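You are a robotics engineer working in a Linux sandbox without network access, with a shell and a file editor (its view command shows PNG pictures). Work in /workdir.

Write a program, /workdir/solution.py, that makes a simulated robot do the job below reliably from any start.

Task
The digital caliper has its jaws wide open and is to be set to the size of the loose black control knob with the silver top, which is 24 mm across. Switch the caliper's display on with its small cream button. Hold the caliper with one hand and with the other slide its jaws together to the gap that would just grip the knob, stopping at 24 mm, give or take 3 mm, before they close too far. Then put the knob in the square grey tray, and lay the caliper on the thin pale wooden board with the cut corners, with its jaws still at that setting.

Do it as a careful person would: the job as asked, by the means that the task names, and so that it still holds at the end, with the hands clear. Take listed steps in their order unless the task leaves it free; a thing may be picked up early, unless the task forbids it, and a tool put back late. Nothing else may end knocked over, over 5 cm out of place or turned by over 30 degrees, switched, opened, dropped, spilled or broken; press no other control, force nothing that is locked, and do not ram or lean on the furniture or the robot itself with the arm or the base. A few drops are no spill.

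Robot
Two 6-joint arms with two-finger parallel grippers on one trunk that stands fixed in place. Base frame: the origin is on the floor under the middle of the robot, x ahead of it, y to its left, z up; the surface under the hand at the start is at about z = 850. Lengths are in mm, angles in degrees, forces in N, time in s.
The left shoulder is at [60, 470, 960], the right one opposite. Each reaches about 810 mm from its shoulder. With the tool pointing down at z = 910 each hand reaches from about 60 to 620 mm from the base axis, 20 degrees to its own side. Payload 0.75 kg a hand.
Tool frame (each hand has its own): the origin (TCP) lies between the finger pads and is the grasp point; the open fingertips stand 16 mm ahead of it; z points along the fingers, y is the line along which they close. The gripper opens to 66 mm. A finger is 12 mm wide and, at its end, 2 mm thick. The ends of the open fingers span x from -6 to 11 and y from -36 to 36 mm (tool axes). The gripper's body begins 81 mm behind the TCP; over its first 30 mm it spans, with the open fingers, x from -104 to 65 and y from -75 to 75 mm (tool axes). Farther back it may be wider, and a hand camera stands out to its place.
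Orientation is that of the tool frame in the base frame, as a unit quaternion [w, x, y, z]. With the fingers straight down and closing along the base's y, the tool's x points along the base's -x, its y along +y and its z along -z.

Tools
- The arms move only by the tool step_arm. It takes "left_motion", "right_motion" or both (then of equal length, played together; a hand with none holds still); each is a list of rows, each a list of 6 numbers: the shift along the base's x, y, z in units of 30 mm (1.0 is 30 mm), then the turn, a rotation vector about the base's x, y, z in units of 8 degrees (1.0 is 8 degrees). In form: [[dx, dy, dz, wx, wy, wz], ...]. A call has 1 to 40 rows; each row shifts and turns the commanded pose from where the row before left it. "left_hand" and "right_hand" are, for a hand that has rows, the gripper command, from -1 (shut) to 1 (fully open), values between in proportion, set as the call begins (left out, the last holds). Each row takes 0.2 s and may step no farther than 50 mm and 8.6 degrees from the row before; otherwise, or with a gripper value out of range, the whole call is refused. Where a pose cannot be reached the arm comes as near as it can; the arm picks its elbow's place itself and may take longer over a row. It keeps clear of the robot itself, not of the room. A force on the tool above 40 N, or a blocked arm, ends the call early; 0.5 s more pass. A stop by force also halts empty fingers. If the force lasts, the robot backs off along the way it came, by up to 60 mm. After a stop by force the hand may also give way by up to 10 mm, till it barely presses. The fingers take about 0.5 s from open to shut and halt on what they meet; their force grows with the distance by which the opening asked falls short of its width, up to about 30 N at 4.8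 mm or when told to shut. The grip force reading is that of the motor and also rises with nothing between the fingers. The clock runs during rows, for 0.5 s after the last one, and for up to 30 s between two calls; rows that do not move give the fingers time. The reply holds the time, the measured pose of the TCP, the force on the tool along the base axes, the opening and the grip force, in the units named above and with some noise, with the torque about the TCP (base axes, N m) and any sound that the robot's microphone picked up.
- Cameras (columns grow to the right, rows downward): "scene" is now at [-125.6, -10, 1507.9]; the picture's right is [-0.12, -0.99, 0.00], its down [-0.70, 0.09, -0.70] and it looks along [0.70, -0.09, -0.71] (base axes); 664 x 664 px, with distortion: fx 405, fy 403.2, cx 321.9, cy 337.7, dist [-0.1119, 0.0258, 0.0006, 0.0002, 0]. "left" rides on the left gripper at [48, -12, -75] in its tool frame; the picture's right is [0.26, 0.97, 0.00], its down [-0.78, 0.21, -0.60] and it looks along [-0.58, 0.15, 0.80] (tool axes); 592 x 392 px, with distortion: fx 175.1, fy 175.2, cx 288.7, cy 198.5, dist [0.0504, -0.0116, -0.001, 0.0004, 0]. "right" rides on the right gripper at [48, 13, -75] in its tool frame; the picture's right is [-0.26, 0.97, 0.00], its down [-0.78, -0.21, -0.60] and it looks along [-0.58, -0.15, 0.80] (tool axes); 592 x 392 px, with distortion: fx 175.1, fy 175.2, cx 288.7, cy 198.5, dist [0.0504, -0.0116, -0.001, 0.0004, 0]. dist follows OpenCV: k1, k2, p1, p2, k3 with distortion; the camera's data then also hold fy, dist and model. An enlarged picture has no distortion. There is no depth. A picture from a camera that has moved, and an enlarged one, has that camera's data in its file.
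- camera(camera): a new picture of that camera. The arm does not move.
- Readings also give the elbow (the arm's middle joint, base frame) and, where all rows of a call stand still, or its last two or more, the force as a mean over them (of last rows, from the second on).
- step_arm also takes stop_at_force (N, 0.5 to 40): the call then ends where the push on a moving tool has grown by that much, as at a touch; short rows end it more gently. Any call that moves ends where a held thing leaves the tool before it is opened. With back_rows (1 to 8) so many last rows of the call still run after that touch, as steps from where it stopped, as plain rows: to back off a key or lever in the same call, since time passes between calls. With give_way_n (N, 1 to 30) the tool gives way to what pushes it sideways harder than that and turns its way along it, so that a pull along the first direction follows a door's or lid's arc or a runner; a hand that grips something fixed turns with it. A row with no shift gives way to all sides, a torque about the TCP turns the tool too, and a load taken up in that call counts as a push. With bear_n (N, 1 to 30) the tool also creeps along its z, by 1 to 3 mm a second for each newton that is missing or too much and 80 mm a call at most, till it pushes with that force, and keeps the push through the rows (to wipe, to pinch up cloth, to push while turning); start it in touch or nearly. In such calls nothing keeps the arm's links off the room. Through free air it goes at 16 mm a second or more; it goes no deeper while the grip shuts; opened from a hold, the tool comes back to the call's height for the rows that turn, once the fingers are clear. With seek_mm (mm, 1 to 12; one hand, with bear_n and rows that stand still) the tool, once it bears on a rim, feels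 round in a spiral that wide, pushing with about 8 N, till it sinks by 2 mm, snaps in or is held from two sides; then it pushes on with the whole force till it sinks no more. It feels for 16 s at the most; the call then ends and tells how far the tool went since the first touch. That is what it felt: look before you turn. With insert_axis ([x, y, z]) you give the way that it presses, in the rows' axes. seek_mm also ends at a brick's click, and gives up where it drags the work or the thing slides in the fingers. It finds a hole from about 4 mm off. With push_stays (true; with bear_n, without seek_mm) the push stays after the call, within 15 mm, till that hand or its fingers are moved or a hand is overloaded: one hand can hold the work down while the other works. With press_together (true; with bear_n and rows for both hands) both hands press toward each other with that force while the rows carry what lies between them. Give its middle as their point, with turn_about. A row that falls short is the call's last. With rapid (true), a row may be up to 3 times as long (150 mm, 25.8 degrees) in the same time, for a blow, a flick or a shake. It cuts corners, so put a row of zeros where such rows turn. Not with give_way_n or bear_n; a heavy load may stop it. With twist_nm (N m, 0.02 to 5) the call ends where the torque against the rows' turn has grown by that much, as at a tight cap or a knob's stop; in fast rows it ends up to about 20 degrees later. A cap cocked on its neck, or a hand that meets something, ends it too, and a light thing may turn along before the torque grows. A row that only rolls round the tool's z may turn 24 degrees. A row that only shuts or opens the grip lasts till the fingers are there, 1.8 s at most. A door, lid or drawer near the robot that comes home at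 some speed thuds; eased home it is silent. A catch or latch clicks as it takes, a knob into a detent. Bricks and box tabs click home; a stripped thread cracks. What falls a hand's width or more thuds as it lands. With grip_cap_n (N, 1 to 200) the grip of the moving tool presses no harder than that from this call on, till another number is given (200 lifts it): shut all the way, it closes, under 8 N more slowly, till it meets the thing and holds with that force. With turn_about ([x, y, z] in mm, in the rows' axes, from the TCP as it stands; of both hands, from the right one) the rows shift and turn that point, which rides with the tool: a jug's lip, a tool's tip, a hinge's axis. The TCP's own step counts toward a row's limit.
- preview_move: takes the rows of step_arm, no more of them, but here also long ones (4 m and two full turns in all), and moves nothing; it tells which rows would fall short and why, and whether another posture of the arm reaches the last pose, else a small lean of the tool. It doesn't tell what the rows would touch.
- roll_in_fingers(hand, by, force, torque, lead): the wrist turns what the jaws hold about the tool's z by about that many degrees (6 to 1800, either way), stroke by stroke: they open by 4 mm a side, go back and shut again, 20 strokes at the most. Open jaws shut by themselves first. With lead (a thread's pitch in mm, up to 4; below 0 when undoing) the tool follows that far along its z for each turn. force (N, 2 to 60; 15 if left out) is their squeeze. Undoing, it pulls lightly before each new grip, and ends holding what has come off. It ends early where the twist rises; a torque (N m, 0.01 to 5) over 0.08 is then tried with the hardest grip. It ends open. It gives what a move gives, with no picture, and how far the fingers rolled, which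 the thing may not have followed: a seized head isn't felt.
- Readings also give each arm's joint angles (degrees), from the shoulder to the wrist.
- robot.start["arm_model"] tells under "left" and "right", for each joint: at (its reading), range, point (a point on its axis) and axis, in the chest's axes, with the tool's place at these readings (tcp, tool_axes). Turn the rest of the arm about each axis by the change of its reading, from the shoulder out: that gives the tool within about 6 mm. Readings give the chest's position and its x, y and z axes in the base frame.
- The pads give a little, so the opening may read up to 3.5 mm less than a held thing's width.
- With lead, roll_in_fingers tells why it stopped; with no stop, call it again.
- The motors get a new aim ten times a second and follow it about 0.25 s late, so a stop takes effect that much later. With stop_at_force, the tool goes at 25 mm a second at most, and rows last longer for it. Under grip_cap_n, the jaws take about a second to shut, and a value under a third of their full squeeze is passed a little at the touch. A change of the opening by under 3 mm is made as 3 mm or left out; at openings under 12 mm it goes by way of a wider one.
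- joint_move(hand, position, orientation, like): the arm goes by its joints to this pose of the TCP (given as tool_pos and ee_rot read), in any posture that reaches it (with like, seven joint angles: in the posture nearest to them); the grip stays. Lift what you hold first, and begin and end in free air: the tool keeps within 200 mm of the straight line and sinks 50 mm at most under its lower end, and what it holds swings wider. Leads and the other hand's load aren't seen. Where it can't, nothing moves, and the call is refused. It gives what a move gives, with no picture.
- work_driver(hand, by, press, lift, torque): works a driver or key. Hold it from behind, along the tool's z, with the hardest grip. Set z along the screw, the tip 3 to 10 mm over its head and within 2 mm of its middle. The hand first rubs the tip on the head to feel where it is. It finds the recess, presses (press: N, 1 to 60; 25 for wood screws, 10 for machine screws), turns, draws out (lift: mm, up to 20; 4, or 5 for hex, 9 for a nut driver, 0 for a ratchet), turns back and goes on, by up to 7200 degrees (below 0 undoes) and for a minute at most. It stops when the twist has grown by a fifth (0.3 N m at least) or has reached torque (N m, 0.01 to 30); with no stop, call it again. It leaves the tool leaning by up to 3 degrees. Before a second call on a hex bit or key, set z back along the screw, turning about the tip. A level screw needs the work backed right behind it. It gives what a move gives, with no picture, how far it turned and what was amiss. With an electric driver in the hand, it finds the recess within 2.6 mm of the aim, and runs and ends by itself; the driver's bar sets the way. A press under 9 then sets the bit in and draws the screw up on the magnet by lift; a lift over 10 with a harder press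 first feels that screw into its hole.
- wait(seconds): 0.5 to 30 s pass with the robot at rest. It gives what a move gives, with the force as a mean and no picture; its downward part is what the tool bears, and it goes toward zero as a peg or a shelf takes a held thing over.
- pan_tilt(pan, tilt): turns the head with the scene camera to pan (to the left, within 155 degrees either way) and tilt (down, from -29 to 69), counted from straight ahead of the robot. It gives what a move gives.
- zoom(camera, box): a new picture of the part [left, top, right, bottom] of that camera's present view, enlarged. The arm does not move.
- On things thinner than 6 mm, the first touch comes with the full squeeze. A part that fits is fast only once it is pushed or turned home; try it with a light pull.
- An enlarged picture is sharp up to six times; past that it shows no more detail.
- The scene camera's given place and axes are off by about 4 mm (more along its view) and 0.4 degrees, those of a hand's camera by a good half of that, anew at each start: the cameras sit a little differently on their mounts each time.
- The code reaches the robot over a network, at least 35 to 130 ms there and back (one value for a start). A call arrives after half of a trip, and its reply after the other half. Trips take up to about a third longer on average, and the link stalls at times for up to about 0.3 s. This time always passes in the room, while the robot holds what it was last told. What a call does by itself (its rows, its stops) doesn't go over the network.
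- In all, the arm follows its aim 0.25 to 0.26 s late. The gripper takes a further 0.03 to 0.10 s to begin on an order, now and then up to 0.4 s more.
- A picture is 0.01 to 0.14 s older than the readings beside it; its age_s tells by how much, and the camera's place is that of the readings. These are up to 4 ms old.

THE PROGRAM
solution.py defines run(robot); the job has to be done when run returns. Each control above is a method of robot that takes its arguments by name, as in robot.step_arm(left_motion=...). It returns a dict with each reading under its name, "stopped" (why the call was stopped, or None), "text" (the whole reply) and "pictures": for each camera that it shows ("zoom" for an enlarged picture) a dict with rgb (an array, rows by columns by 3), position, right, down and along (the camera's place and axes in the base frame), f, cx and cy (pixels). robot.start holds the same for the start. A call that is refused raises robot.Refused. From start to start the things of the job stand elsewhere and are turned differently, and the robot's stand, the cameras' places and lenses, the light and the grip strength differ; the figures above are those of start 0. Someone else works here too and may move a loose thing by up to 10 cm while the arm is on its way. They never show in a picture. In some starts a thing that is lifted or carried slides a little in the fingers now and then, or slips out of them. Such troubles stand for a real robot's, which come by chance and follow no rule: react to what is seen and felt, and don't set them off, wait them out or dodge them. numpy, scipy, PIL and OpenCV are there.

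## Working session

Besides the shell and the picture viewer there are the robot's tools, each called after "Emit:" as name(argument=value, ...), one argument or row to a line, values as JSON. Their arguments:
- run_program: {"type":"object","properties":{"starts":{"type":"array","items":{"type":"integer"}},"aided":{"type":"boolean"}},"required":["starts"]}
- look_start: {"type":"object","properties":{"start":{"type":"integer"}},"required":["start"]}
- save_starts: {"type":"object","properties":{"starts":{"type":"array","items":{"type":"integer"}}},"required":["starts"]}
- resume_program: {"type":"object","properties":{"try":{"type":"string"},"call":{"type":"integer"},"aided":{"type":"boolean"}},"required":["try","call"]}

Start 0 reads:
clock: 0.0
left_tool_pos: [276.2, 88.0, 1090.8]
left_ee_rot: [-0.003, 0.001, 1.0, 0.005]
left_force: [-0.6, 0.6, 0.0]
left_moment: [-0.03, -0.04, 0.01]
left_width: 65.9
left_grasp_force: 0.1
left_joint angles: [60.5, 17.6, 0.0, 60.3, 0.0, 102.7, 60.3]
left_elbow: [132.9, 340.9, 1228.0]
right_tool_pos: [266.2, -115.9, 1112.7]
right_ee_rot: [-0.003, -0.001, 1.0, -0.005]
right_force: [0.0, 0.7, -0.3]
right_moment: [0.03, 0.0, 0.01]
right_width: 65.9
right_grasp_force: 0.0
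right_joint angles: [59.8, 12.0, 0.0, 64.2, 0.0, 104.5, 59.7]
right_elbow: [121.1, -365.8, 1241.1]
chest position: [0.0, 0.2, 960.0]
chest axes: [[1.0, -0.0002, 0.0], [0.0002, 1.0, 0.0], [0.0, 0.0, 1.0]]
head pan, tilt: [-7.0, 45.2]
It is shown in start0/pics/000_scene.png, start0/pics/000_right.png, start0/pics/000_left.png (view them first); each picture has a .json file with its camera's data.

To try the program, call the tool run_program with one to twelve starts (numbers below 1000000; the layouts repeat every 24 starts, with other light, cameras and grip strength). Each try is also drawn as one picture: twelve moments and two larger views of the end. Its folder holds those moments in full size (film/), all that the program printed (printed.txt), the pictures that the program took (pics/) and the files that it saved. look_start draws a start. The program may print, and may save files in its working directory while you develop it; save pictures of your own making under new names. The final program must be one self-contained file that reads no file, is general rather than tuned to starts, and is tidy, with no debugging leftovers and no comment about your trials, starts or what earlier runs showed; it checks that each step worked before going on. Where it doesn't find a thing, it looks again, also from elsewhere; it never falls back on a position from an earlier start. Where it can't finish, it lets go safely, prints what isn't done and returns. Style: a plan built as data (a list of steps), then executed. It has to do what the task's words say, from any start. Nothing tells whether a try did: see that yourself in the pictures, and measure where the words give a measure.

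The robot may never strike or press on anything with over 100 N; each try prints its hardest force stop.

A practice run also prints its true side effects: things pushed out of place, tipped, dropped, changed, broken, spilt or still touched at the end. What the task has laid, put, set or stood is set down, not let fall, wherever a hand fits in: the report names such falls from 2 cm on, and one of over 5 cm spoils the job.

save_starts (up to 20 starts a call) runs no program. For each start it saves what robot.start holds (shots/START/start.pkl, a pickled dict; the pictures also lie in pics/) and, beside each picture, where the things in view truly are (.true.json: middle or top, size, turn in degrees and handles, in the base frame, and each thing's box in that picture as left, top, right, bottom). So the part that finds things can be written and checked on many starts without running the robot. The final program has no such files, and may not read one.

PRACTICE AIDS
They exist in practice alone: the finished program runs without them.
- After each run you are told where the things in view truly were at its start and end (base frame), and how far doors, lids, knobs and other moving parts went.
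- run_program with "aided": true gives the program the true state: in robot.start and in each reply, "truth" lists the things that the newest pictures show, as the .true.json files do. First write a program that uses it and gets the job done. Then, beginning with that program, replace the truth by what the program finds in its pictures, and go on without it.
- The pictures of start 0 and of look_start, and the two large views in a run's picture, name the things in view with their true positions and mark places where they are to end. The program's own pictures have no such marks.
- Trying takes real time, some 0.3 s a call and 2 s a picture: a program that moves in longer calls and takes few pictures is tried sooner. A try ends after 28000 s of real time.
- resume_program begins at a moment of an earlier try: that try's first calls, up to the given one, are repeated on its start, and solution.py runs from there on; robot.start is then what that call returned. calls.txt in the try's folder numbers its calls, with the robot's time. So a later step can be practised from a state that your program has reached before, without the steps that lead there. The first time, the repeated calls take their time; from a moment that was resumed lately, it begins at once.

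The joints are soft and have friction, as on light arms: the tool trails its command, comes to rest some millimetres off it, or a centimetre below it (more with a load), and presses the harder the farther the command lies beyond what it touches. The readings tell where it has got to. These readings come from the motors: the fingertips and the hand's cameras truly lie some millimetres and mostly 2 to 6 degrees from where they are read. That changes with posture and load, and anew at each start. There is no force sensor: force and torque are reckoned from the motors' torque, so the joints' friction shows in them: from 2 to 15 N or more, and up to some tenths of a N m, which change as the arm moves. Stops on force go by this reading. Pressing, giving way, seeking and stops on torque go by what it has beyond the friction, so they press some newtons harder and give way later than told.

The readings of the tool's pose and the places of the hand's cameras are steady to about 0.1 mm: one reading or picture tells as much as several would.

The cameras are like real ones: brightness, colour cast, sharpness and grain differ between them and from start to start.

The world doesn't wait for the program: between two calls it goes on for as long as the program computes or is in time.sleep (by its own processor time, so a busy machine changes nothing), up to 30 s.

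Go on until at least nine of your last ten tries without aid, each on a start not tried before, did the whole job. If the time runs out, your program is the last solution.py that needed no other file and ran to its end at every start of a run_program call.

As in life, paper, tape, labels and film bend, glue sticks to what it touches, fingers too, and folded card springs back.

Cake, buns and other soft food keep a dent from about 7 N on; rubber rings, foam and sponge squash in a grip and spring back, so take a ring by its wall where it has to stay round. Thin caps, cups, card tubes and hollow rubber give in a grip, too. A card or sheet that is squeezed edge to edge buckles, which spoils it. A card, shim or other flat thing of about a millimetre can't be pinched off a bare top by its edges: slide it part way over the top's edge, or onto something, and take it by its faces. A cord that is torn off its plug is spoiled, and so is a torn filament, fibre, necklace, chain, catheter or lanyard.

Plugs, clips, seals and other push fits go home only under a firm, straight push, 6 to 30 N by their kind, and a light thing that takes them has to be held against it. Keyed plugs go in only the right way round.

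```bash
cd /workdir && ls -laR . | head -50 && cat start0/pics/*.json && nproc && free -g && python3 -c "import numpy, scipy, cv2, PIL; print(numpy.__version__, scipy.__version__, cv2.__version__, PIL.__version__)"; python3 --version
```

```text
.:
total 16
drwxr-xr-x  4 agent agent 4096 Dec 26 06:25 .
drwxr-xr-x 22 root  root  4096 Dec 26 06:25 ..
drwxr-xr-x  2 agent agent 4096 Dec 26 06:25 pics
drwxr-xr-x  3 agent agent 4096 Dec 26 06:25 start0

./pics:
total 8
drwxr-xr-x 2 agent agent 4096 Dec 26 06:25 .
drwxr-xr-x 4 agent agent 4096 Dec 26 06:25 ..

./start0:
total 12
drwxr-xr-x 3 agent agent 4096 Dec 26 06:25 .
drwxr-xr-x 4 agent agent 4096 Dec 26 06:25 ..
drwxr-xr-x 2 agent agent 4096 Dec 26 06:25 pics

./start0/pics:
total 1224
drwxr-xr-x 2 agent agent   4096 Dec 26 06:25 .
drwxr-xr-x 3 agent agent   4096 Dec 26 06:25 ..
-rw-r--r-- 1 agent agent    269 Jan  1  1970 000_left.json
-rw-r--r-- 1 agent agent 310548 Jan  1  1970 000_left.png
-rw-r--r-- 1 agent agent    277 Jan  1  1970 000_right.json
-rw-r--r-- 1 agent agent 268512 Jan  1  1970 000_right.png
-rw-r--r-- 1 agent agent    276 Jan  1  1970 000_scene.json
-rw-r--r-- 1 agent agent 647507 Jan  1  1970 000_scene.png
{"position": [228.9, 74.2, 1165.8], "right": [-0.2545, 0.9671, 0.01], "down": [0.7795, 0.199, 0.594], "along": [0.5723, 0.1589, -0.8045], "f": 175.1, "cx": 288.7, "cy": 198.5, "fy": 175.2, "dist": [0.0504, -0.0116, -0.001, 0.0004, 0], "model": "radial", "age_s": 0.044}{"position": [218.2, -103.7, 1187.5], "right": [0.2548, 0.9669, -0.0128], "down": [0.7795, -0.1975, 0.5944], "along": [0.5722, -0.1614, -0.8041], "f": 175.1, "cx": 288.7, "cy": 198.5, "fy": 175.2, "dist": [0.0504, -0.0116, -0.001, 0.0004, 0], "model": "radial", "age_s": 0.042}{"position": [-125.6, -10.0, 1507.9], "right": [-0.1217, -0.9926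, 0.0], "down": [-0.7042, 0.0864, -0.7047], "along": [0.6995, -0.0858, -0.7095], "f": 405.0, "cx": 321.9, "cy": 337.7, "fy": 403.2, "dist": [-0.1119, 0.0258, 0.0006, 0.0002, 0], "model": "radial", "age_s": 0.036}2
               total        used        free      shared  buff/cache   available
Mem:               3           0           3           0           0           3
Swap:              0           0           0
2.3.5 1.16.1 4.12.0 12.3.0
Python 3.13.15
```

View /workdir/start0/pics/000_scene.png

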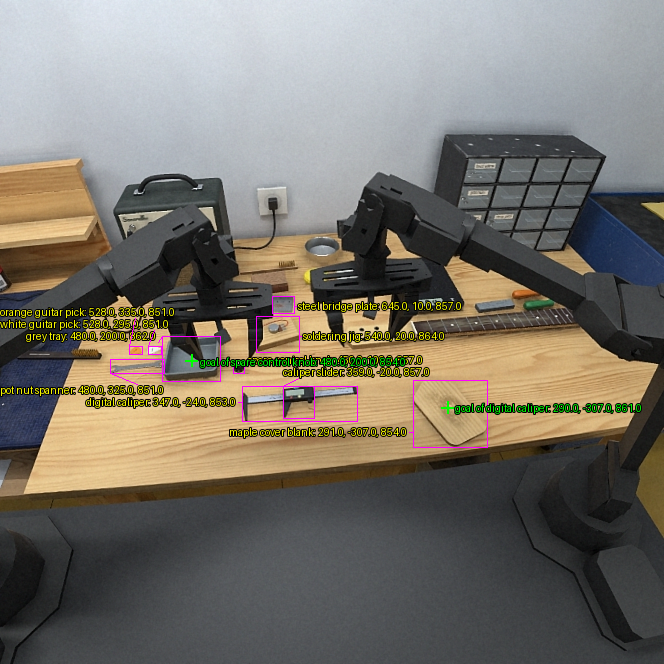

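View /workdir/start0/pics/000_right.png

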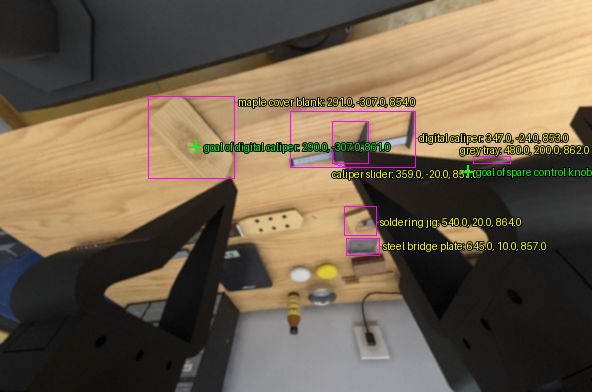

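View /workdir/start0/pics/000_left.png

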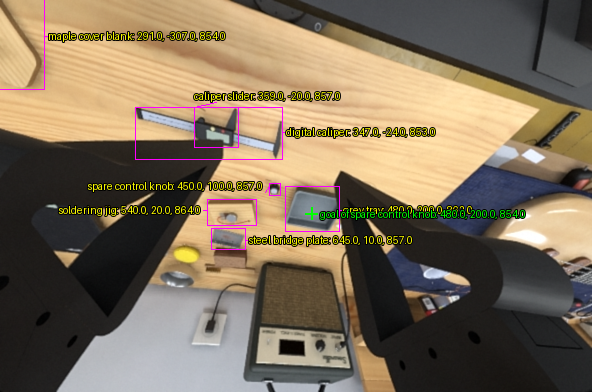

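Emit:
save_starts(
  starts=[0,1,2,3,4,5,6,7,8,9,10,11,12,13,14,15,16,17,18,19],
)

```text
shots/0: start.pkl, pics/000_scene.true.json, pics/000_right.true.json, pics/000_left.true.json
shots/1: start.pkl, pics/000_scene.true.json, pics/000_right.true.json, pics/000_left.true.json
shots/2: start.pkl, pics/000_scene.true.json, pics/000_right.true.json, pics/000_left.true.json
shots/3: start.pkl, pics/000_scene.true.json, pics/000_right.true.json, pics/000_left.true.json
shots/4: start.pkl, pics/000_scene.true.json, pics/000_right.true.json, pics/000_left.true.json
shots/5: start.pkl, pics/000_scene.true.json, pics/000_right.true.json, pics/000_left.true.json
shots/6: start.pkl, pics/000_scene.true.json, pics/000_right.true.json, pics/000_left.true.json
shots/7: start.pkl, pics/000_scene.true.json, pics/000_right.true.json, pics/000_left.true.json
shots/8: start.pkl, pics/000_scene.true.json, pics/000_right.true.json, pics/000_left.true.json
shots/9: start.pkl, pics/000_scene.true.json, pics/000_right.true.json, pics/000_left.true.json
shots/10: start.pkl, pics/000_scene.true.json, pics/000_right.true.json, pics/000_left.true.json
shots/11: start.pkl, pics/000_scene.true.json, pics/000_right.true.json, pics/000_left.true.json
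shots/12: start.pkl, pics/000_scene.true.json, pics/000_right.true.json, pics/000_left.true.json
shots/13: start.pkl, pics/000_scene.true.json, pics/000_right.true.json, pics/000_left.true.json
shots/14: start.pkl, pics/000_scene.true.json, pics/000_right.true.json, pics/000_left.true.json
shots/15: start.pkl, pics/000_scene.true.json, pics/000_right.true.json, pics/000_left.true.json
shots/16: start.pkl, pics/000_scene.true.json, pics/000_right.true.json, pics/000_left.true.json
shots/17: start.pkl, pics/000_scene.true.json, pics/000_right.true.json, pics/000_left.true.json
shots/18: start.pkl, pics/000_scene.true.json, pics/000_right.true.json, pics/000_left.true.json
shots/19: start.pkl, pics/000_scene.true.json, pics/000_right.true.json, pics/000_left.true.json
```

Emit:
save_starts(
  starts=[20,21,22,23,24,25,26,27],
)

```text
shots/20: start.pkl, pics/000_scene.true.json, pics/000_right.true.json, pics/000_left.true.json
shots/21: start.pkl, pics/000_scene.true.json, pics/000_right.true.json, pics/000_left.true.json
shots/22: start.pkl, pics/000_scene.true.json, pics/000_right.true.json, pics/000_left.true.json
shots/23: start.pkl, pics/000_scene.true.json, pics/000_right.true.json, pics/000_left.true.json
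shots/24: start.pkl, pics/000_scene.true.json, pics/000_right.true.json, pics/000_left.true.json
shots/25: start.pkl, pics/000_scene.true.json, pics/000_right.true.json, pics/000_left.true.json
shots/26: start.pkl, pics/000_scene.true.json, pics/000_right.true.json, pics/000_left.true.json
shots/27: start.pkl, pics/000_scene.true.json, pics/000_right.true.json, pics/000_left.true.json
```

```bash
cd /workdir && ls -R shots/0 && cat shots/0/pics/000_scene.true.json && python3 -c "
import pickle
d=pickle.load(open('shots/0/start.pkl','rb'))
for k,v in d.items():
    if k=='pictures':
        for kk,vv in v.items():
            print(kk,{a:(b.shape if hasattr(b,'shape') and a=='rgb' else b) for a,b in vv.items()})
    else: print(k,repr(v))
"
```

```text
shots/0:
pics
start.pkl

shots/0/pics:
000_left.json
000_left.png
000_left.true.json
000_right.json
000_right.png
000_right.true.json
000_scene.json
000_scene.png
000_scene.true.json
{"time_s": 0.0, "things": [{"name": "digital caliper", "centre": [347.0, -24.0, 853.0], "size": [231.0, 69.0, 6.0], "yaw": -90.0, "tilt": 0, "foot_top_z": [850.0, 856.0], "box": [242, 386, 357, 421]}, {"name": "caliper slider", "centre": [359.0, -20.0, 857.0], "handles": [[360.0, -35.0, 858.0]], "moves": "slides", "axis": [0.0, -1.0, 0.0], "now": 70.0, "shut_open": [0.0, 149.0], "box": [283, 386, 314, 418]}, {"name": "spare control knob", "centre": [450.0, 100.0, 857.0], "size": [24.0, 24.0, 14.0], "yaw": -90.0, "tilt": 0, "foot_top_z": [850.0, 864.0], "box": [233, 361, 244, 373]}, {"name": "grey tray", "top": [480.0, 200.0, 854.0], "size": [104.0, 94.0], "yaw": -90.0}, {"name": "maple cover blank", "centre": [291.0, -307.0, 854.0], "size": [152.0, 99.0, 8.0], "yaw": 19.0, "tilt": 0, "foot_top_z": [850.0, 858.0], "box": [413, 380, 487, 447]},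 {"name": "grey tray", "centre": [480.0, 200.0, 862.0], "size": [110.0, 100.0, 25.0], "yaw": -90.0, "tilt": 0, "foot_top_z": [850.0, 875.0], "box": [162, 336, 220, 381]}, {"name": "soldering jig", "centre": [540.0, 20.0, 864.0], "size": [100.0, 70.0, 29.0], "yaw": -75.0, "tilt": 0, "foot_top_z": [850.0, 879.0], "box": [256, 316, 299, 352]}, {"name": "pot nut spanner", "centre": [480.0, 325.0, 851.0], "size": [120.0, 22.0, 3.0], "yaw": -88.0, "tilt": 0, "foot_top_z": [850.0, 853.0], "box": [110, 359, 164, 373]}, {"name": "white guitar pick", "centre": [528.0, 295.0, 851.0], "size": [30.0, 24.0, 1.0], "yaw": -86.0, "tilt": 0, "foot_top_z": [850.0, 851.0], "box": [148, 346, 161, 354]}, {"name": "orange guitar pick", "centre": [528.0, 335.0, 851.0], "size": [30.0, 24.0, 1.0], "yaw": -122.0, "tilt": 0, "foot_top_z": [850.0, 851.0], "box": [129, 346, 142, 354]}, {"name": "steel bridge plate", "centre": [645.0, 10.0, 857.0], "size": [80.0, 48.0, 15.0], "yaw": -98.0, "tilt": 0, "foot_top_z": [850.0, 865.0], "box": [272, 296, 294, 313]}]}stopped None
text 'clock: 0.0\nleft_tool_pos: [276.2, 88.0, 1090.8]\nleft_ee_rot: [-0.003, 0.001, 1.0, 0.005]\nleft_force: [-0.6, 0.6, 0.0]\nleft_moment: [-0.03, -0.04, 0.01]\nleft_width: 65.9\nleft_grasp_force: 0.1\nleft_joint angles: [60.5, 17.6, 0.0, 60.3, 0.0, 102.7, 60.3]\nleft_elbow: [132.9, 340.9, 1228.0]\nright_tool_pos: [266.2, -115.9, 1112.7]\nright_ee_rot: [-0.003, -0.001, 1.0, -0.005]\nright_force: [0.0, 0.7, -0.3]\nright_moment: [0.03, 0.0, 0.01]\nright_width: 65.9\nright_grasp_force: 0.0\nright_joint angles: [59.8, 12.0, 0.0, 64.2, 0.0, 104.5, 59.7]\nright_elbow: [121.1, -365.8, 1241.1]\nchest position: [0.0, 0.2, 960.0]\nchest axes: [[1.0, -0.0002, 0.0], [0.0002, 1.0, 0.0], [0.0, 0.0, 1.0]]\nhead pan, tilt: [-7.0, 45.2]'
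clock 0.0
left_tool_pos [276.2, 88.0, 1090.8]
left_ee_rot [-0.003, 0.001, 1.0, 0.005]
left_force [-0.6, 0.6, 0.0]
left_moment [-0.03, -0.04, 0.01]
left_width 65.9
left_grasp_force 0.1
left_joint angles [60.5, 17.6, 0.0, 60.3, 0.0, 102.7, 60.3]
left_elbow [132.9, 340.9, 1228.0]
right_tool_pos [266.2, -115.9, 1112.7]
right_ee_rot [-0.003, -0.001, 1.0, -0.005]
right_force [0.0, 0.7, -0.3]
right_moment [0.03, 0.0, 0.01]
right_width 65.9
right_grasp_force 0.0
right_joint angles [59.8, 12.0, 0.0, 64.2, 0.0, 104.5, 59.7]
right_elbow [121.1, -365.8, 1241.1]
chest position [0.0, 0.2, 960.0]
chest axes [[1.0, -0.0002, 0.0], [0.0002, 1.0, 0.0], [0.0, 0.0, 1.0]]
head pan, tilt [-7.0, 45.2]
scene {'position': array([-125.6,  -10. , 1507.9]), 'right': array([-0.1217, -0.9926,  0.    ]), 'down': array([-0.7042,  0.0864, -0.7047]), 'along': array([ 0.6995, -0.0858, -0.7095]), 'f': 405.0, 'cx': 321.9, 'cy': 337.7, 'fy': 403.2, 'dist': array([-0.1119,  0.0258,  0.0006,  0.0002,  0.    ]), 'model': 'radial', 'age_s': 0.036, 'rgb': (664, 664, 3)}
right {'position': array([ 218.2, -103.7, 1187.5]), 'right': array([ 0.2548,  0.9669, -0.0128]), 'down': array([ 0.7795, -0.1975,  0.5944]), 'along': array([ 0.5722, -0.1614, -0.8041]), 'f': 175.1, 'cx': 288.7, 'cy': 198.5, 'fy': 175.2, 'dist': array([ 0.0504, -0.0116, -0.001 ,  0.0004,  0.    ]), 'model': 'radial', 'age_s': 0.042, 'rgb': (392, 592, 3)}
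left {'position': array([ 228.9,   74.2, 1165.8]), 'right': array([-0.2545,  0.9671,  0.01  ]), 'down': array([0.7795, 0.199 , 0.594 ]), 'along': array([ 0.5723,  0.1589, -0.8045]), 'f': 175.1, 'cx': 288.7, 'cy': 198.5, 'fy': 175.2, 'dist': array([ 0.0504, -0.0116, -0.001 ,  0.0004,  0.    ]), 'model': 'radial', 'age_s': 0.044, 'rgb': (392, 592, 3)}
arm_model {'left': {'at': [60.49, 17.64, 0.0, 60.3, 0.02, 102.71, 60.34], 'range': [[-175.0, 175.0], [-104.0, 70.0], [0.0, 0.0], [2.0, 178.0], [-175.0, 175.0], [-105.0, 126.0], [-175.0, 175.0]], 'point': [[60.0, 470.0, -48.0], [60.0, 470.0, 0.0], [60.0, 470.0, 0.0], [132.7, 341.5, 267.8], [229.1, 171.3, 309.6], [277.2, 86.2, 330.5], [276.6, 87.2, 225.8]], 'axis': [[0.0, 0.0, -1.0], [0.8703, 0.4926, 0.0], [0.0, 0.0, 0.0], [0.8703, 0.4926, 0.0], [-0.4817, 0.8511, -0.209], [0.8703, 0.4925, -0.0004], [0.0059, -0.0097, 0.9999]], 'slides': [False, False, False, False, False, False, False], 'tcp': [276.1, 88.1, 130.8], 'tool_axes': [[-1.0, 0.0018, 0.0051], [0.0019, 1.0, 0.0096], [-0.0051, 0.0097, -0.9999]]}, 'right': {'at': [59.81, 12.04, 0.0, 64.18, -0.02, 104.48, 59.69], 'range': [[-175.0, 175.0], [-104.0, 70.0], [0.0, 0.0], [2.0, 178.0], [-175.0, 175.0], [-105.0, 126.0], [-175.0, 175.0]], 'point': [[60.0, -470.0, -48.1], [60.0, -470.0, 0.0], [60.0, -470.0, 0.0], [120.8, -365.6, 281.0], [218.4, -197.7, 328.6], [267.3, -113.7, 352.4], [266.7, -114.8, 247.7]], 'axis': [[0.0, 0.0, 1.0], [-0.8643, 0.5029, 0.0], [0.0, 0.0, 0.0], [-0.8643, 0.5029, 0.0], [0.4884, 0.8395, 0.2382], [-0.8643, 0.503, -0.0004], [-0.0058, -0.0107, -0.9999]], 'slides': [False, False, False, False, False, False, False], 'tcp': [266.2, -115.9, 152.7], 'tool_axes': [[-1.0, -0.0012, 0.005], [-0.0013, 0.9999, -0.0107], [-0.005, -0.0107, -0.9999]]}}
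```

```bash
cd /workdir && cat > /tmp/lay.py <<'E'
import json,pickle,glob
for s in range(28):
    T={}
    for c in ['scene','left','right']:
        for t in json.load(open(f'shots/{s}/pics/000_{c}.true.json'))['things']:
            if 'centre' in t: T.setdefault(t['name'],t)
    d=pickle.load(open(f'shots/{s}/start.pkl','rb'))
    def f(n):
        t=T.get(n)
        if not t: return 'none'
        return f"{t['centre']} {t.get('size','')} y{t.get('yaw','')} {t.get('now','')}"
    print(s,'CAL',f('digital caliper'),'SL',f('caliper slider'),'| K',f('spare control knob'))
    print('    T',f('grey tray'),'| B',f('maple cover blank'), '| hands',d['left_tool_pos'],d['right_tool_pos'],d['head pan, tilt'],d['chest position'], d['pictures']['scene']['position'])
    print('    ', [(n,T[n]['centre'][:2]) for n in T if n not in ('digital caliper','caliper slider','spare control knob','grey tray','maple cover blank')])
E
python3 /tmp/lay.py
python3 -c "
from PIL import Image
for k in range(3):
  im=Image.new('RGB',(664*3,440*3))
  for i in range(9):
    s=k*9+i
    a=Image.open(f'/workdir/shots/{s}/pics/000_scene.png').crop((0,120,664,560))
    im.paste(a,((i%3)*664,(i//3)*440))
  im.save(f'/tmp/m{k}.png')
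"
```

```text
0 CAL [347.0, -24.0, 853.0] [231.0, 69.0, 6.0] y-90.0  SL [359.0, -20.0, 857.0]  y 70.0 | K [450.0, 100.0, 857.0] [24.0, 24.0, 14.0] y-90.0 
    T [480.0, 200.0, 862.0] [110.0, 100.0, 25.0] y-90.0  | B [291.0, -307.0, 854.0] [152.0, 99.0, 8.0] y19.0  | hands [276.2, 88.0, 1090.8] [266.2, -115.9, 1112.7] [-7.0, 45.2] [0.0, 0.2, 960.0] [-125.6  -10.  1507.9]
     [('soldering jig', [540.0, 20.0]), ('pot nut spanner', [480.0, 325.0]), ('white guitar pick', [528.0, 295.0]), ('orange guitar pick', [528.0, 335.0]), ('steel bridge plate', [645.0, 10.0])]
1 CAL [331.0, -18.0, 853.0] [231.0, 69.0, 6.0] y-95.0  SL [342.0, -15.0, 857.0]  y 70.0 | K [449.0, 92.0, 857.0] [24.0, 24.0, 14.0] y19.0 
    T [552.0, 136.0, 862.0] [110.0, 100.0, 25.0] y-113.0  | B [357.0, -356.0, 854.0] [152.0, 99.0, 8.0] y4.0  | hands [271.5, 102.2, 1112.7] [261.8, -125.4, 1091.0] [-16.1, 40.7] [0.0, 0.1, 960.0] [-124.9  -23.6 1514.4]
     [('soldering jig', [540.0, -30.0]), ('pot nut spanner', [480.0, 275.0]), ('white guitar pick', [528.0, 245.0]), ('orange guitar pick', [528.0, 285.0])]
2 CAL [397.0, -24.0, 853.0] [231.0, 69.0, 6.0] y-90.0  SL [409.0, -20.0, 857.0]  y 70.0 | K [500.0, 100.0, 857.0] [24.0, 24.0, 14.0] y-90.0 
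    T [572.0, 193.0, 862.0] [110.0, 100.0, 25.0] y97.0  | B [425.0, -248.0, 854.0] [152.0, 99.0, 8.0] y-121.0  | hands [270.8, 104.9, 1090.8] [258.7, -131.7, 1121.1] [1.7, 51.9] [-0.2, -0.2, 960.0] [-130.2    2.3 1497.6]
     [('soldering jig', [590.0, 20.0]), ('pot nut spanner', [530.0, 325.0]), ('white guitar pick', [578.0, 295.0])]
3 CAL [341.0, -47.0, 853.0] [231.0, 69.0, 6.0] y-99.0  SL [353.0, -45.0, 857.0]  y 70.0 | K [450.0, 50.0, 857.0] [24.0, 24.0, 14.0] y-90.0 
    T [475.0, 139.0, 862.0] [110.0, 100.0, 25.0] y-15.0  | B [264.0, -272.0, 854.0] [152.0, 99.0, 8.0] y155.0  | hands [273.4, 98.0, 1119.2] [264.9, -119.2, 1091.0] [-5.3, 63.7] [0.1, 0.0, 959.9] [-144.4   -5.7 1484.3]
     [('soldering jig', [540.0, -30.0]), ('pot nut spanner', [480.0, 275.0]), ('white guitar pick', [528.0, 245.0]), ('orange guitar pick', [528.0, 285.0])]
4 CAL [397.0, -24.0, 853.0] [231.0, 69.0, 6.0] y-90.0  SL [409.0, -20.0, 857.0]  y 70.0 | K [500.0, 100.0, 857.0] [24.0, 24.0, 14.0] y-90.0 
    T [548.0, 196.0, 862.0] [110.0, 100.0, 25.0] y8.0  | B [341.0, -304.0, 854.0] [152.0, 99.0, 8.0] y147.0  | hands [261.2, 125.7, 1112.5] [270.8, -103.8, 1124.0] [-4.7, 45.0] [0.1, -0.1, 959.9] [-125.1   -6.7 1508.2]
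     [('pot nut spanner', [530.0, 325.0]), ('soldering jig', [590.0, 20.0]), ('white guitar pick', [578.0, 295.0])]
5 CAL [348.0, 26.0, 853.0] [231.0, 69.0, 6.0] y-90.0  SL [359.0, 30.0, 857.0]  y 70.0 | K [450.0, 150.0, 857.0] [24.0, 24.0, 14.0] y-90.0 
    T [457.0, 251.0, 862.0] [110.0, 100.0, 25.0] y7.0  | B [327.0, -227.0, 854.0] [152.0, 99.0, 8.0] y10.0  | hands [265.0, 118.3, 1091.4] [270.6, -105.0, 1091.4] [2.2, 48.2] [0.1, 0.0, 960.0] [-127.6    3.1 1503.6]
     [('soldering jig', [540.0, 70.0]), ('pot nut spanner', [480.0, 375.0]), ('white guitar pick', [528.0, 345.0]), ('orange guitar pick', [528.0, 385.0])]
6 CAL [363.0, 74.0, 853.0] [231.0, 69.0, 6.0] y1.0  SL [359.0, 85.0, 857.0]  y 70.0 | K [450.0, 140.0, 857.0] [24.0, 24.0, 14.0] y152.0 
    T [506.0, 245.0, 862.0] [110.0, 100.0, 25.0] y155.0  | B [372.0, -290.0, 854.0] [152.0, 99.0, 8.0] y-101.0  | hands [297.3, 193.1, 1135.2] [282.0, -68.1, 1118.1] [-8.4, 50.8] [-0.1, -0.0, 960.1] [-130.8  -11.2 1500. ]
     [('soldering jig', [540.0, 70.0]), ('pot nut spanner', [480.0, 375.0]), ('white guitar pick', [528.0, 345.0]), ('orange guitar pick', [528.0, 385.0])]
7 CAL [397.0, -18.0, 853.0] [231.0, 69.0, 6.0] y-100.0  SL [409.0, -16.0, 857.0]  y 70.0 | K [501.0, 80.0, 857.0] [24.0, 24.0, 14.0] y-32.0 
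    T [545.0, 204.0, 862.0] [110.0, 100.0, 25.0] y95.0  | B [347.0, -304.0, 854.0] [152.0, 99.0, 8.0] y-104.0  | hands [271.0, 105.4, 1090.6] [272.2, -100.3, 1090.8] [-4.4, 41.7] [0.0, 0.0, 959.9] [-122.4   -6.5 1513. ]
     [('soldering jig', [590.0, 20.0]), ('pot nut spanner', [530.0, 325.0]), ('white guitar pick', [578.0, 295.0])]
8 CAL [341.0, 41.0, 853.0] [231.0, 69.0, 6.0] y-80.0  SL [351.0, 46.0, 857.0]  y 70.0 | K [456.0, 140.0, 857.0] [24.0, 24.0, 14.0] y48.0 
    T [518.0, 244.0, 862.0] [110.0, 100.0, 25.0] y-106.0  | B [287.0, -208.0, 854.0] [152.0, 99.0, 8.0] y0.0  | hands [261.9, 126.3, 1122.4] [276.9, -85.7, 1090.3] [-9.7, 45.6] [0.2, -0.0, 960.0] [-126.5  -13.7 1507.4]
     [('soldering jig', [540.0, 70.0]), ('pot nut spanner', [480.0, 375.0]), ('white guitar pick', [528.0, 345.0])]
9 CAL [397.0, -24.0, 853.0] [231.0, 69.0, 6.0] y-90.0  SL [409.0, -20.0, 857.0]  y 70.0 | K [497.0, 111.0, 857.0] [24.0, 24.0, 14.0] y116.0 
    T [598.0, 165.0, 862.0] [110.0, 100.0, 25.0] y-72.0  | B [358.0, -245.0, 854.0] [152.0, 99.0, 8.0] y-111.0  | hands [275.4, 90.8, 1091.1] [276.0, -91.9, 1090.7] [-3.3, 51.3] [-0.1, -0.1, 960.0] [-130.6   -4.4 1499.4]
     [('soldering jig', [590.0, 20.0]), ('pot nut spanner', [530.0, 325.0]), ('white guitar pick', [578.0, 295.0])]
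10 CAL [348.0, 26.0, 853.0] [231.0, 69.0, 6.0] y-90.0  SL [359.0, 30.0, 857.0]  y 70.0 | K [450.0, 150.0, 857.0] [24.0, 24.0, 14.0] y-90.0 
    T [475.0, 244.0, 862.0] [110.0, 100.0, 25.0] y156.0  | B [341.0, -201.0, 854.0] [152.0, 99.0, 8.0] y8.0  | hands [306.2, 179.8, 1090.5] [280.4, -73.7, 1090.8] [8.9, 43.3] [0.0, -0.0, 960.0] [-124.5   13.  1510.6]
     [('soldering jig', [540.0, 70.0]), ('pot nut spanner', [480.0, 375.0]), ('white guitar pick', [528.0, 345.0]), ('orange guitar pick', [528.0, 385.0]), ('steel bridge plate', [645.0, 60.0]), ('amplifier volume knob', [720.0, 328.0]), ('silver jack plug', [708.0, 374.0])]
11 CAL [396.0, -11.0, 853.0] [231.0, 69.0, 6.0] y-109.0  SL [408.0, -11.0, 857.0]  y 70.0 | K [502.0, 88.0, 857.0] [24.0, 24.0, 14.0] y115.0 
    T [546.0, 190.0, 862.0] [110.0, 100.0, 25.0] y8.0  | B [430.0, -285.0, 854.0] [152.0, 99.0, 8.0] y-63.0  | hands [262.9, 122.3, 1111.9] [264.2, -120.6, 1091.1] [-8.0, 49.3] [-0.1, 0.1, 960.0] [-129.3  -10.9 1502.1]
     [('pot nut spanner', [530.0, 325.0]), ('soldering jig', [590.0, 20.0]), ('white guitar pick', [578.0, 295.0])]
12 CAL [347.0, -24.0, 853.0] [231.0, 69.0, 6.0] y-90.0  SL [359.0, -20.0, 857.0]  y 70.0 | K [448.0, 84.0, 857.0] [24.0, 24.0, 14.0] y71.0 
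    T [453.0, 207.0, 862.0] [110.0, 100.0, 25.0] y92.0  | B [356.0, -300.0, 854.0] [152.0, 99.0, 8.0] y1.0  | hands [273.7, 96.5, 1090.6] [271.4, -102.0, 1090.5] [-9.9, 49.9] [-0.1, -0.0, 959.9] [-130.3  -13.4 1501.3]
     [('soldering jig', [540.0, 20.0]), ('pot nut spanner', [480.0, 325.0]), ('white guitar pick', [528.0, 295.0]), ('orange guitar pick', [528.0, 335.0])]
13 CAL [348.0, -24.0, 853.0] [231.0, 69.0, 6.0] y-90.0  SL [359.0, -20.0, 857.0]  y 70.0 | K [449.0, 93.0, 857.0] [24.0, 24.0, 14.0] y58.0 
    T [461.0, 195.0, 862.0] [110.0, 100.0, 25.0] y-100.0  | B [311.0, -246.0, 854.0] [152.0, 99.0, 8.0] y154.0  | hands [314.0, 165.2, 1091.2] [314.8, -163.2, 1090.7] [-11.6, 52.1] [0.1, 0.1, 959.9] [-132.8  -15.2 1498.3]
     [('pot nut spanner', [480.0, 325.0]), ('white guitar pick', [528.0, 295.0]), ('soldering jig', [540.0, 20.0]), ('orange guitar pick', [528.0, 335.0]), ('spare guitar neck', [505.0, -453.0]), ('amplifier volume knob', [720.0, 278.0]), ('silver jack plug', [708.0, 324.0]), ('kitchen scale tare button', [594.0, -425.0]), ('steel bridge plate', [645.0, 10.0])]
14 CAL [389.0, -23.0, 853.0] [231.0, 69.0, 6.0] y-118.0  SL [400.0, -25.0, 857.0]  y 70.0 | K [504.0, 108.0, 857.0] [24.0, 24.0, 14.0] y-160.0 
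    T [587.0, 148.0, 862.0] [110.0, 100.0, 25.0] y-88.0  | B [347.0, -283.0, 854.0] [152.0, 99.0, 8.0] y-149.0  | hands [275.2, 93.1, 1090.1] [268.8, -108.4, 1091.7] [-5.8, 54.1] [-0.1, 0.0, 959.8] [-133.6   -7.4 1495.9]
     [('soldering jig', [590.0, 20.0]), ('pot nut spanner', [530.0, 325.0]), ('white guitar pick', [578.0, 295.0])]
15 CAL [382.0, -91.0, 853.0] [231.0, 69.0, 6.0] y-81.0  SL [393.0, -86.0, 857.0]  y 70.0 | K [496.0, 59.0, 857.0] [24.0, 24.0, 14.0] y-169.0 
    T [600.0, 111.0, 862.0] [110.0, 100.0, 25.0] y-66.0  | B [375.0, -341.0, 854.0] [152.0, 99.0, 8.0] y-39.0  | hands [284.5, 58.5, 1090.5] [307.3, -176.1, 1091.2] [-19.6, 38.3] [0.0, 0.1, 959.9] [-123.3  -29.8 1516.8]
     [('soldering jig', [590.0, -30.0]), ('pot nut spanner', [530.0, 275.0]), ('white guitar pick', [578.0, 245.0]), ('orange guitar pick', [578.0, 285.0])]
16 CAL [351.0, -69.0, 853.0] [231.0, 69.0, 6.0] y-71.0  SL [360.0, -62.0, 857.0]  y 70.0 | K [464.0, 51.0, 857.0] [24.0, 24.0, 14.0] y-120.0 
    T [499.0, 138.0, 862.0] [110.0, 100.0, 25.0] y-8.0  | B [279.0, -294.0, 854.0] [152.0, 99.0, 8.0] y44.0  | hands [283.5, 64.2, 1115.6] [313.1, -165.9, 1091.4] [-15.5, 52.9] [-0.2, -0.1, 960.1] [-134.8  -20.1 1497.4]
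     [('soldering jig', [540.0, -30.0]), ('pot nut spanner', [480.0, 275.0]), ('white guitar pick', [528.0, 245.0]), ('orange guitar pick', [528.0, 285.0]), ('steel bridge plate', [645.0, -40.0])]
17 CAL [347.0, -24.0, 853.0] [231.0, 69.0, 6.0] y-90.0  SL [359.0, -20.0, 857.0]  y 70.0 | K [446.0, 84.0, 857.0] [24.0, 24.0, 14.0] y-53.0 
    T [461.0, 188.0, 862.0] [110.0, 100.0, 25.0] y-124.0  | B [348.0, -283.0, 854.0] [152.0, 99.0, 8.0] y-7.0  | hands [275.0, 92.4, 1119.2] [271.6, -102.3, 1090.8] [-8.0, 44.8] [-0.0, 0.0, 959.9] [-125.5  -11.4 1508.4]
     [('soldering jig', [540.0, 20.0]), ('pot nut spanner', [480.0, 325.0]), ('white guitar pick', [528.0, 295.0]), ('orange guitar pick', [528.0, 335.0])]
18 CAL [347.0, -24.0, 853.0] [231.0, 69.0, 6.0] y-90.0  SL [359.0, -20.0, 857.0]  y 70.0 | K [447.0, 81.0, 857.0] [24.0, 24.0, 14.0] y-137.0 
    T [536.0, 200.0, 862.0] [110.0, 100.0, 25.0] y-13.0  | B [317.0, -255.0, 854.0] [152.0, 99.0, 8.0] y-107.0  | hands [273.2, 97.5, 1091.2] [264.7, -118.3, 1091.3] [-0.3, 48.4] [-0.0, 0.0, 960.0] [-1.2770e+02 -4.0000e-01  1.5033e+03]
     [('soldering jig', [540.0, 20.0]), ('pot nut spanner', [480.0, 325.0]), ('white guitar pick', [528.0, 295.0]), ('orange guitar pick', [528.0, 335.0])]
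19 CAL [349.0, -67.0, 853.0] [231.0, 69.0, 6.0] y-90.0  SL [360.0, -63.0, 857.0]  y 70.0 | K [462.0, 40.0, 857.0] [24.0, 24.0, 14.0] y68.0 
    T [519.0, 138.0, 862.0] [110.0, 100.0, 25.0] y178.0  | B [360.0, -321.0, 854.0] [152.0, 99.0, 8.0] y37.0  | hands [282.3, 69.1, 1090.1] [300.2, -188.7, 1091.8] [-3.1, 59.4] [0.0, 0.0, 959.9] [-139.2   -3.7 1489.1]
     [('soldering jig', [540.0, -30.0]), ('pot nut spanner', [480.0, 275.0]), ('white guitar pick', [528.0, 245.0]), ('orange guitar pick', [528.0, 285.0]), ('steel bridge plate', [645.0, -40.0])]
20 CAL [335.0, -57.0, 853.0] [231.0, 69.0, 6.0] y-97.0  SL [346.0, -55.0, 857.0]  y 70.0 | K [454.0, 42.0, 857.0] [24.0, 24.0, 14.0] y-36.0 
    T [502.0, 145.0, 862.0] [110.0, 100.0, 25.0] y-83.0  | B [297.0, -299.0, 854.0] [152.0, 99.0, 8.0] y-11.0  | hands [285.7, 53.0, 1090.6] [312.7, -167.5, 1131.9] [-17.0, 42.4] [0.0, 0.0, 960.1] [-126.4  -24.5 1512. ]
     [('soldering jig', [540.0, -30.0]), ('pot nut spanner', [480.0, 275.0]), ('white guitar pick', [528.0, 245.0]), ('orange guitar pick', [528.0, 285.0]), ('steel bridge plate', [645.0, -40.0])]
21 CAL [370.0, -2.0, 853.0] [231.0, 69.0, 6.0] y-89.0  SL [381.0, 2.0, 857.0]  y 70.0 | K [453.0, 81.0, 857.0] [24.0, 24.0, 14.0] y-89.0 
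    T [544.0, 184.0, 862.0] [110.0, 100.0, 25.0] y113.0  | B [392.0, -247.0, 854.0] [152.0, 99.0, 8.0] y-100.0  | hands [271.1, 103.5, 1090.8] [273.1, -96.7, 1115.3] [2.3, 39.6] [0.0, 0.0, 960.0] [-120.9    3.5 1516.1]
     [('soldering jig', [540.0, 20.0]), ('pot nut spanner', [480.0, 325.0]), ('white guitar pick', [528.0, 295.0]), ('orange guitar pick', [528.0, 335.0])]
22 CAL [372.0, -17.0, 853.0] [231.0, 69.0, 6.0] y-87.0  SL [383.0, -13.0, 857.0]  y 70.0 | K [450.0, 89.0, 857.0] [24.0, 24.0, 14.0] y122.0 
    T [511.0, 200.0, 862.0] [110.0, 100.0, 25.0] y172.0  | B [292.0, -272.0, 854.0] [152.0, 99.0, 8.0] y24.0  | hands [265.5, 117.6, 1129.4] [269.9, -105.1, 1090.7] [-10.3, 52.7] [-0.0, -0.0, 959.9] [-133.   -13.4 1497.5]
     [('soldering jig', [540.0, 20.0]), ('pot nut spanner', [480.0, 325.0]), ('white guitar pick', [528.0, 295.0]), ('orange guitar pick', [528.0, 335.0])]
23 CAL [347.0, -24.0, 853.0] [231.0, 69.0, 6.0] y-90.0  SL [359.0, -20.0, 857.0]  y 70.0 | K [450.0, 100.0, 857.0] [24.0, 24.0, 14.0] y-90.0 
    T [484.0, 187.0, 862.0] [110.0, 100.0, 25.0] y174.0  | B [312.0, -350.0, 854.0] [152.0, 99.0, 8.0] y-148.0  | hands [276.6, 87.9, 1091.2] [262.6, -123.1, 1091.7] [-10.6, 43.0] [-0.0, -0.1, 959.9] [-124.7  -15.4 1511.1]
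     [('soldering jig', [540.0, 20.0]), ('pot nut spanner', [480.0, 325.0]), ('white guitar pick', [528.0, 295.0]), ('orange guitar pick', [528.0, 335.0])]
24 CAL [347.0, -24.0, 853.0] [231.0, 69.0, 6.0] y-90.0  SL [359.0, -20.0, 857.0]  y 70.0 | K [450.0, 100.0, 857.0] [24.0, 24.0, 14.0] y-90.0 
    T [480.0, 200.0, 862.0] [110.0, 100.0, 25.0] y-90.0  | B [291.0, -307.0, 854.0] [152.0, 99.0, 8.0] y19.0  | hands [271.6, 102.0, 1091.0] [261.6, -125.3, 1091.5] [-6.4, 50.9] [-0.1, 0.0, 960.0] [-130.5   -8.6 1500. ]
     [('soldering jig', [540.0, 20.0]), ('pot nut spanner', [480.0, 325.0]), ('white guitar pick', [528.0, 295.0]), ('orange guitar pick', [528.0, 335.0])]
25 CAL [331.0, -18.0, 853.0] [231.0, 69.0, 6.0] y-95.0  SL [342.0, -15.0, 857.0]  y 70.0 | K [449.0, 92.0, 857.0] [24.0, 24.0, 14.0] y19.0 
    T [552.0, 136.0, 862.0] [110.0, 100.0, 25.0] y-113.0  | B [357.0, -356.0, 854.0] [152.0, 99.0, 8.0] y4.0  | hands [279.4, 77.8, 1091.0] [311.4, -169.9, 1091.9] [-8.4, 56.1] [-0.0, -0.0, 960.0] [-136.1  -10.5 1493.2]
     [('soldering jig', [540.0, -30.0]), ('pot nut spanner', [480.0, 275.0]), ('white guitar pick', [528.0, 245.0]), ('orange guitar pick', [528.0, 285.0]), ('steel bridge plate', [645.0, -40.0])]
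26 CAL [397.0, -24.0, 853.0] [231.0, 69.0, 6.0] y-90.0  SL [409.0, -20.0, 857.0]  y 70.0 | K [500.0, 100.0, 857.0] [24.0, 24.0, 14.0] y-90.0 
    T [572.0, 193.0, 862.0] [110.0, 100.0, 25.0] y97.0  | B [425.0, -248.0, 854.0] [152.0, 99.0, 8.0] y-121.0  | hands [271.6, 102.0, 1091.0] [260.9, -127.3, 1092.0] [-9.6, 50.6] [-0.0, 0.0, 959.8] [-130.9  -12.8 1500.3]
     [('soldering jig', [590.0, 20.0]), ('pot nut spanner', [530.0, 325.0]), ('white guitar pick', [578.0, 295.0])]
27 CAL [341.0, -47.0, 853.0] [231.0, 69.0, 6.0] y-99.0  SL [353.0, -45.0, 857.0]  y 70.0 | K [450.0, 50.0, 857.0] [24.0, 24.0, 14.0] y-90.0 
    T [475.0, 139.0, 862.0] [110.0, 100.0, 25.0] y-15.0  | B [264.0, -272.0, 854.0] [152.0, 99.0, 8.0] y155.0  | hands [282.5, 67.3, 1089.9] [296.9, -193.8, 1120.9] [-12.0, 45.7] [0.1, -0.1, 960.1] [-127.1  -17.  1507.2]
     [('soldering jig', [540.0, -30.0]), ('pot nut spanner', [480.0, 275.0]), ('white guitar pick', [528.0, 245.0]), ('orange guitar pick', [528.0, 285.0])]
```

View /tmp/m0.png

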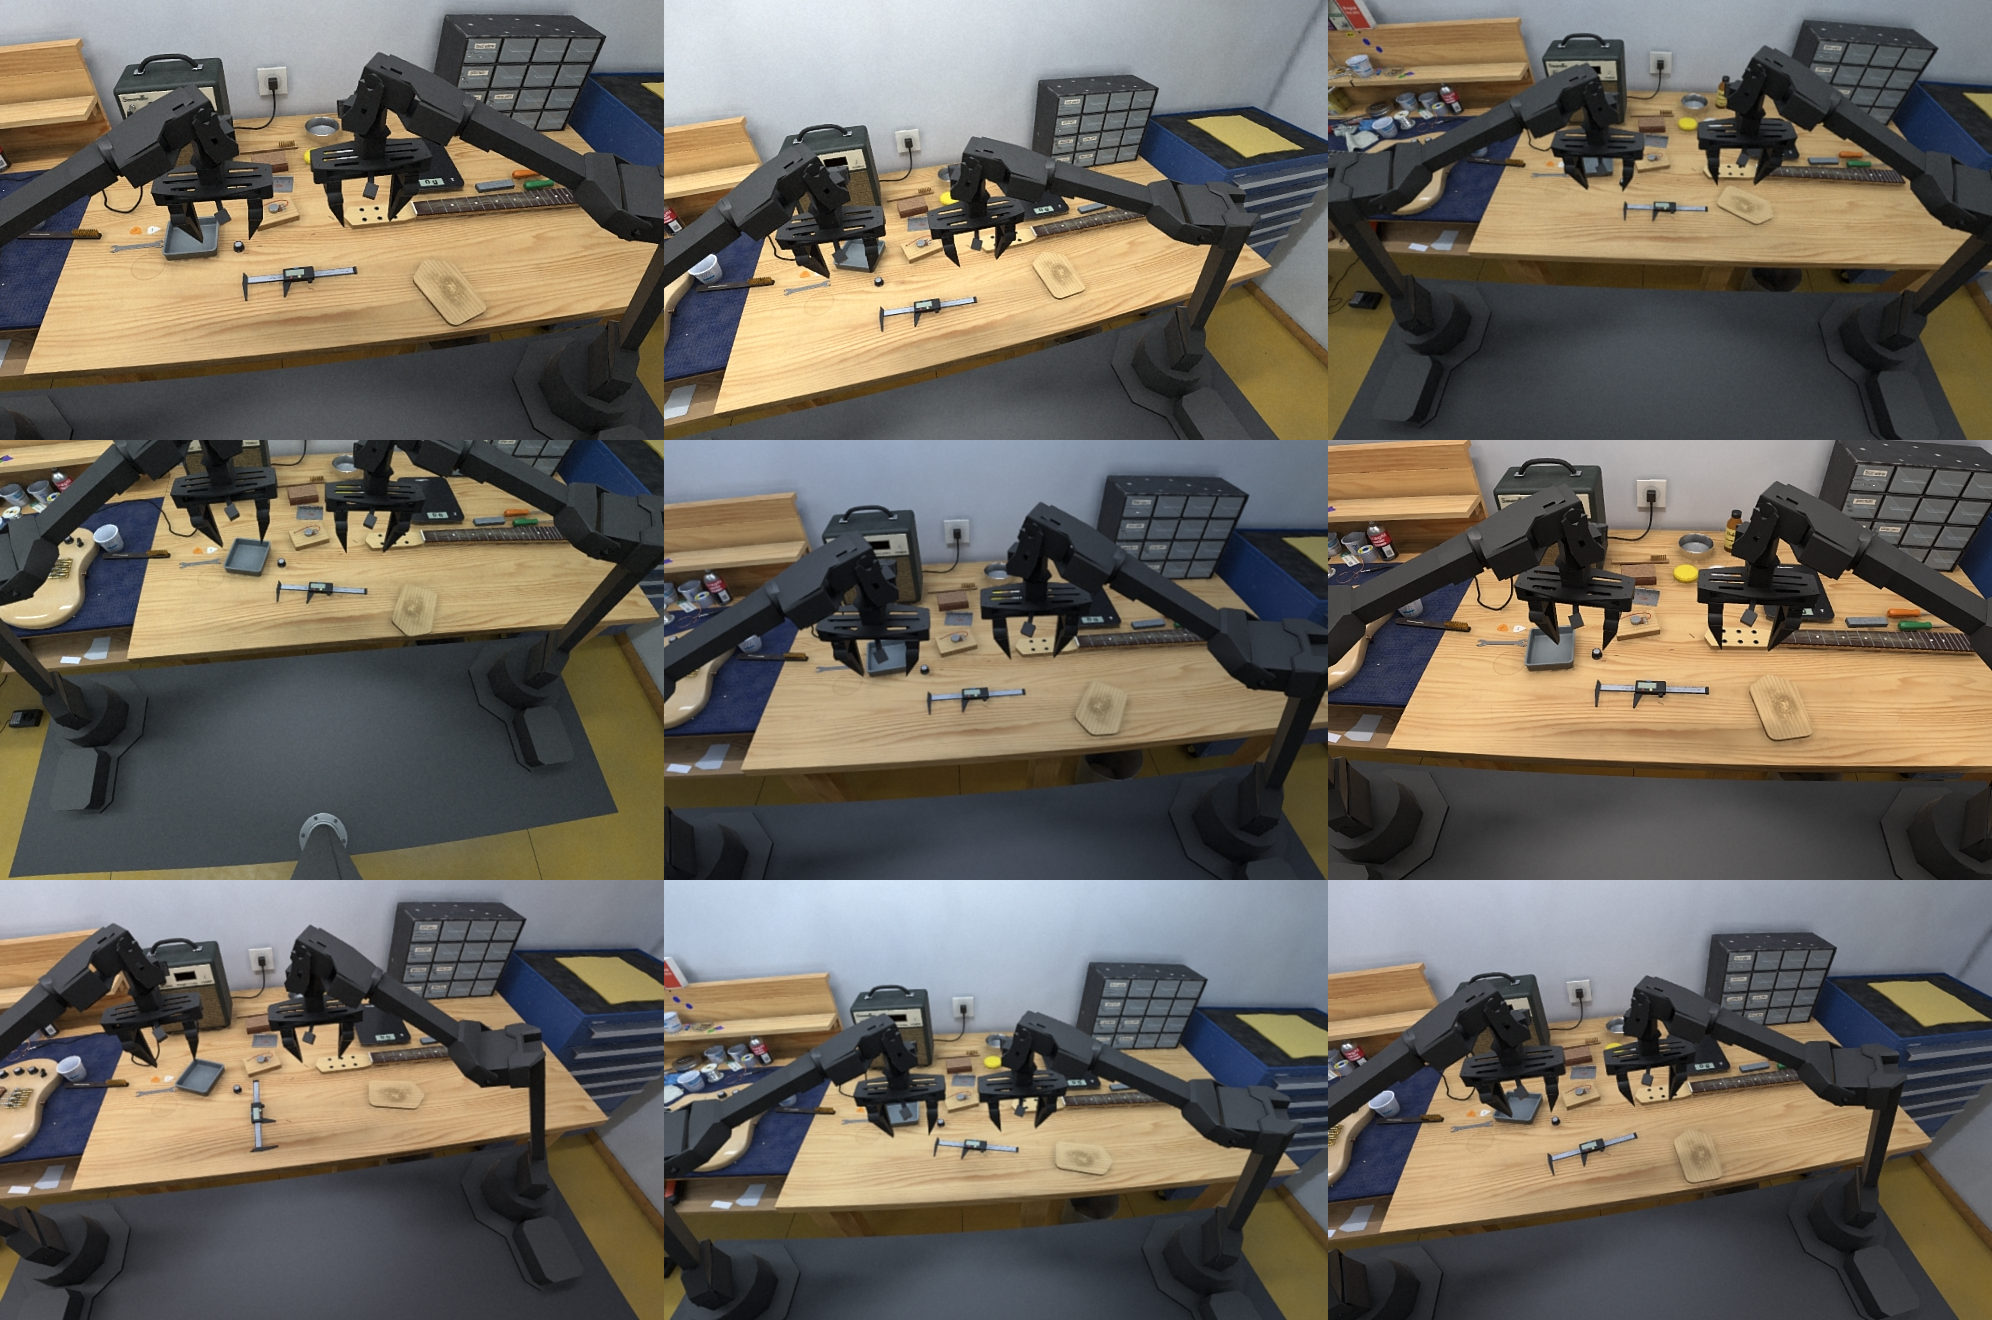

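```bash
cd /workdir && cat > solution.py <<'E'
import numpy as np, pickle
from scipy.spatial.transform import Rotation as Rot

def proj(p, P):
    d = np.array(P,float)-p['position']
    x,y,z = d@p['right'], d@p['down'], d@p['along']
    x/=z; y/=z
    k=p.get('dist',np.zeros(5)); r2=x*x+y*y
    s=1+k[0]*r2+k[1]*r2*r2
    return np.array([p['cx']+p['f']*x*s, p['cy']+p.get('fy',p['f'])*y*s])

def run(robot):
    s=robot.start
    print(s['truth'])
    p=s['pictures']['scene']
    c=proj(p,[347,-24,853])
    r=robot.zoom(camera='scene',box=[int(c[0]-70),int(c[1]-70),int(c[0]+70),int(c[1]+70)])
    print({k:(v.shape if k=='rgb' else v) for k,v in r['pictures']['zoom'].items()})
    print(r['text'])
    print(r.keys())
    c=proj(p,[359,-30,860])
    r=robot.zoom(camera='scene',box=[int(c[0]-30),int(c[1]-30),int(c[0]+30),int(c[1]+30)])
    # move left away, right above caliper
    cur=np.array(s['right_tool_pos']); tgt=np.array([350,-30,930])
    n=10
    r=robot.step_arm(right_motion=[list((tgt-cur)/30/n)+[0,0,0]]*n, left_motion=[[0,0.6,0,0,0,0]]*n)
    print(r['text']); print(r['pictures'].keys())
    r=robot.camera(camera='right')
    p=r['pictures']['right']
    print(r['text'])
    c=proj(p,[359,-30,860])
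    r=robot.zoom(camera='right',box=[int(c[0]-75),int(c[1]-50),int(c[0]+75),int(c[1]+50)])
    print({k:(v.shape if k=='rgb' else v) for k,v in r['pictures']['zoom'].items()})
    print(r['text'])
    r=robot.zoom(camera='right',box=[int(c[0]-150),int(c[1]-100),int(c[0]+150),int(c[1]+100)])
    r=robot.step_arm(right_motion=[[0,0,-0.5,0,0,0]]*2+[[0]*6]*3,right_hand=-1)
    print(r['text'])
    r=robot.camera(camera='right')
    p=r['pictures']['right']
    c=proj(p,[359,-30,860])
    r=robot.zoom(camera='right',box=[int(c[0]-75),int(c[1]-50),int(c[0]+75),int(c[1]+50)])
    r=robot.camera(camera='scene')
    p=r['pictures']['scene']
    c=proj(p,[347,-24,853])
    r=robot.zoom(camera='scene',box=[int(c[0]-70),int(c[1]-70),int(c[0]+70),int(c[1]+70)])
    print(r['truth'])
E
```

```text
(no output)
```

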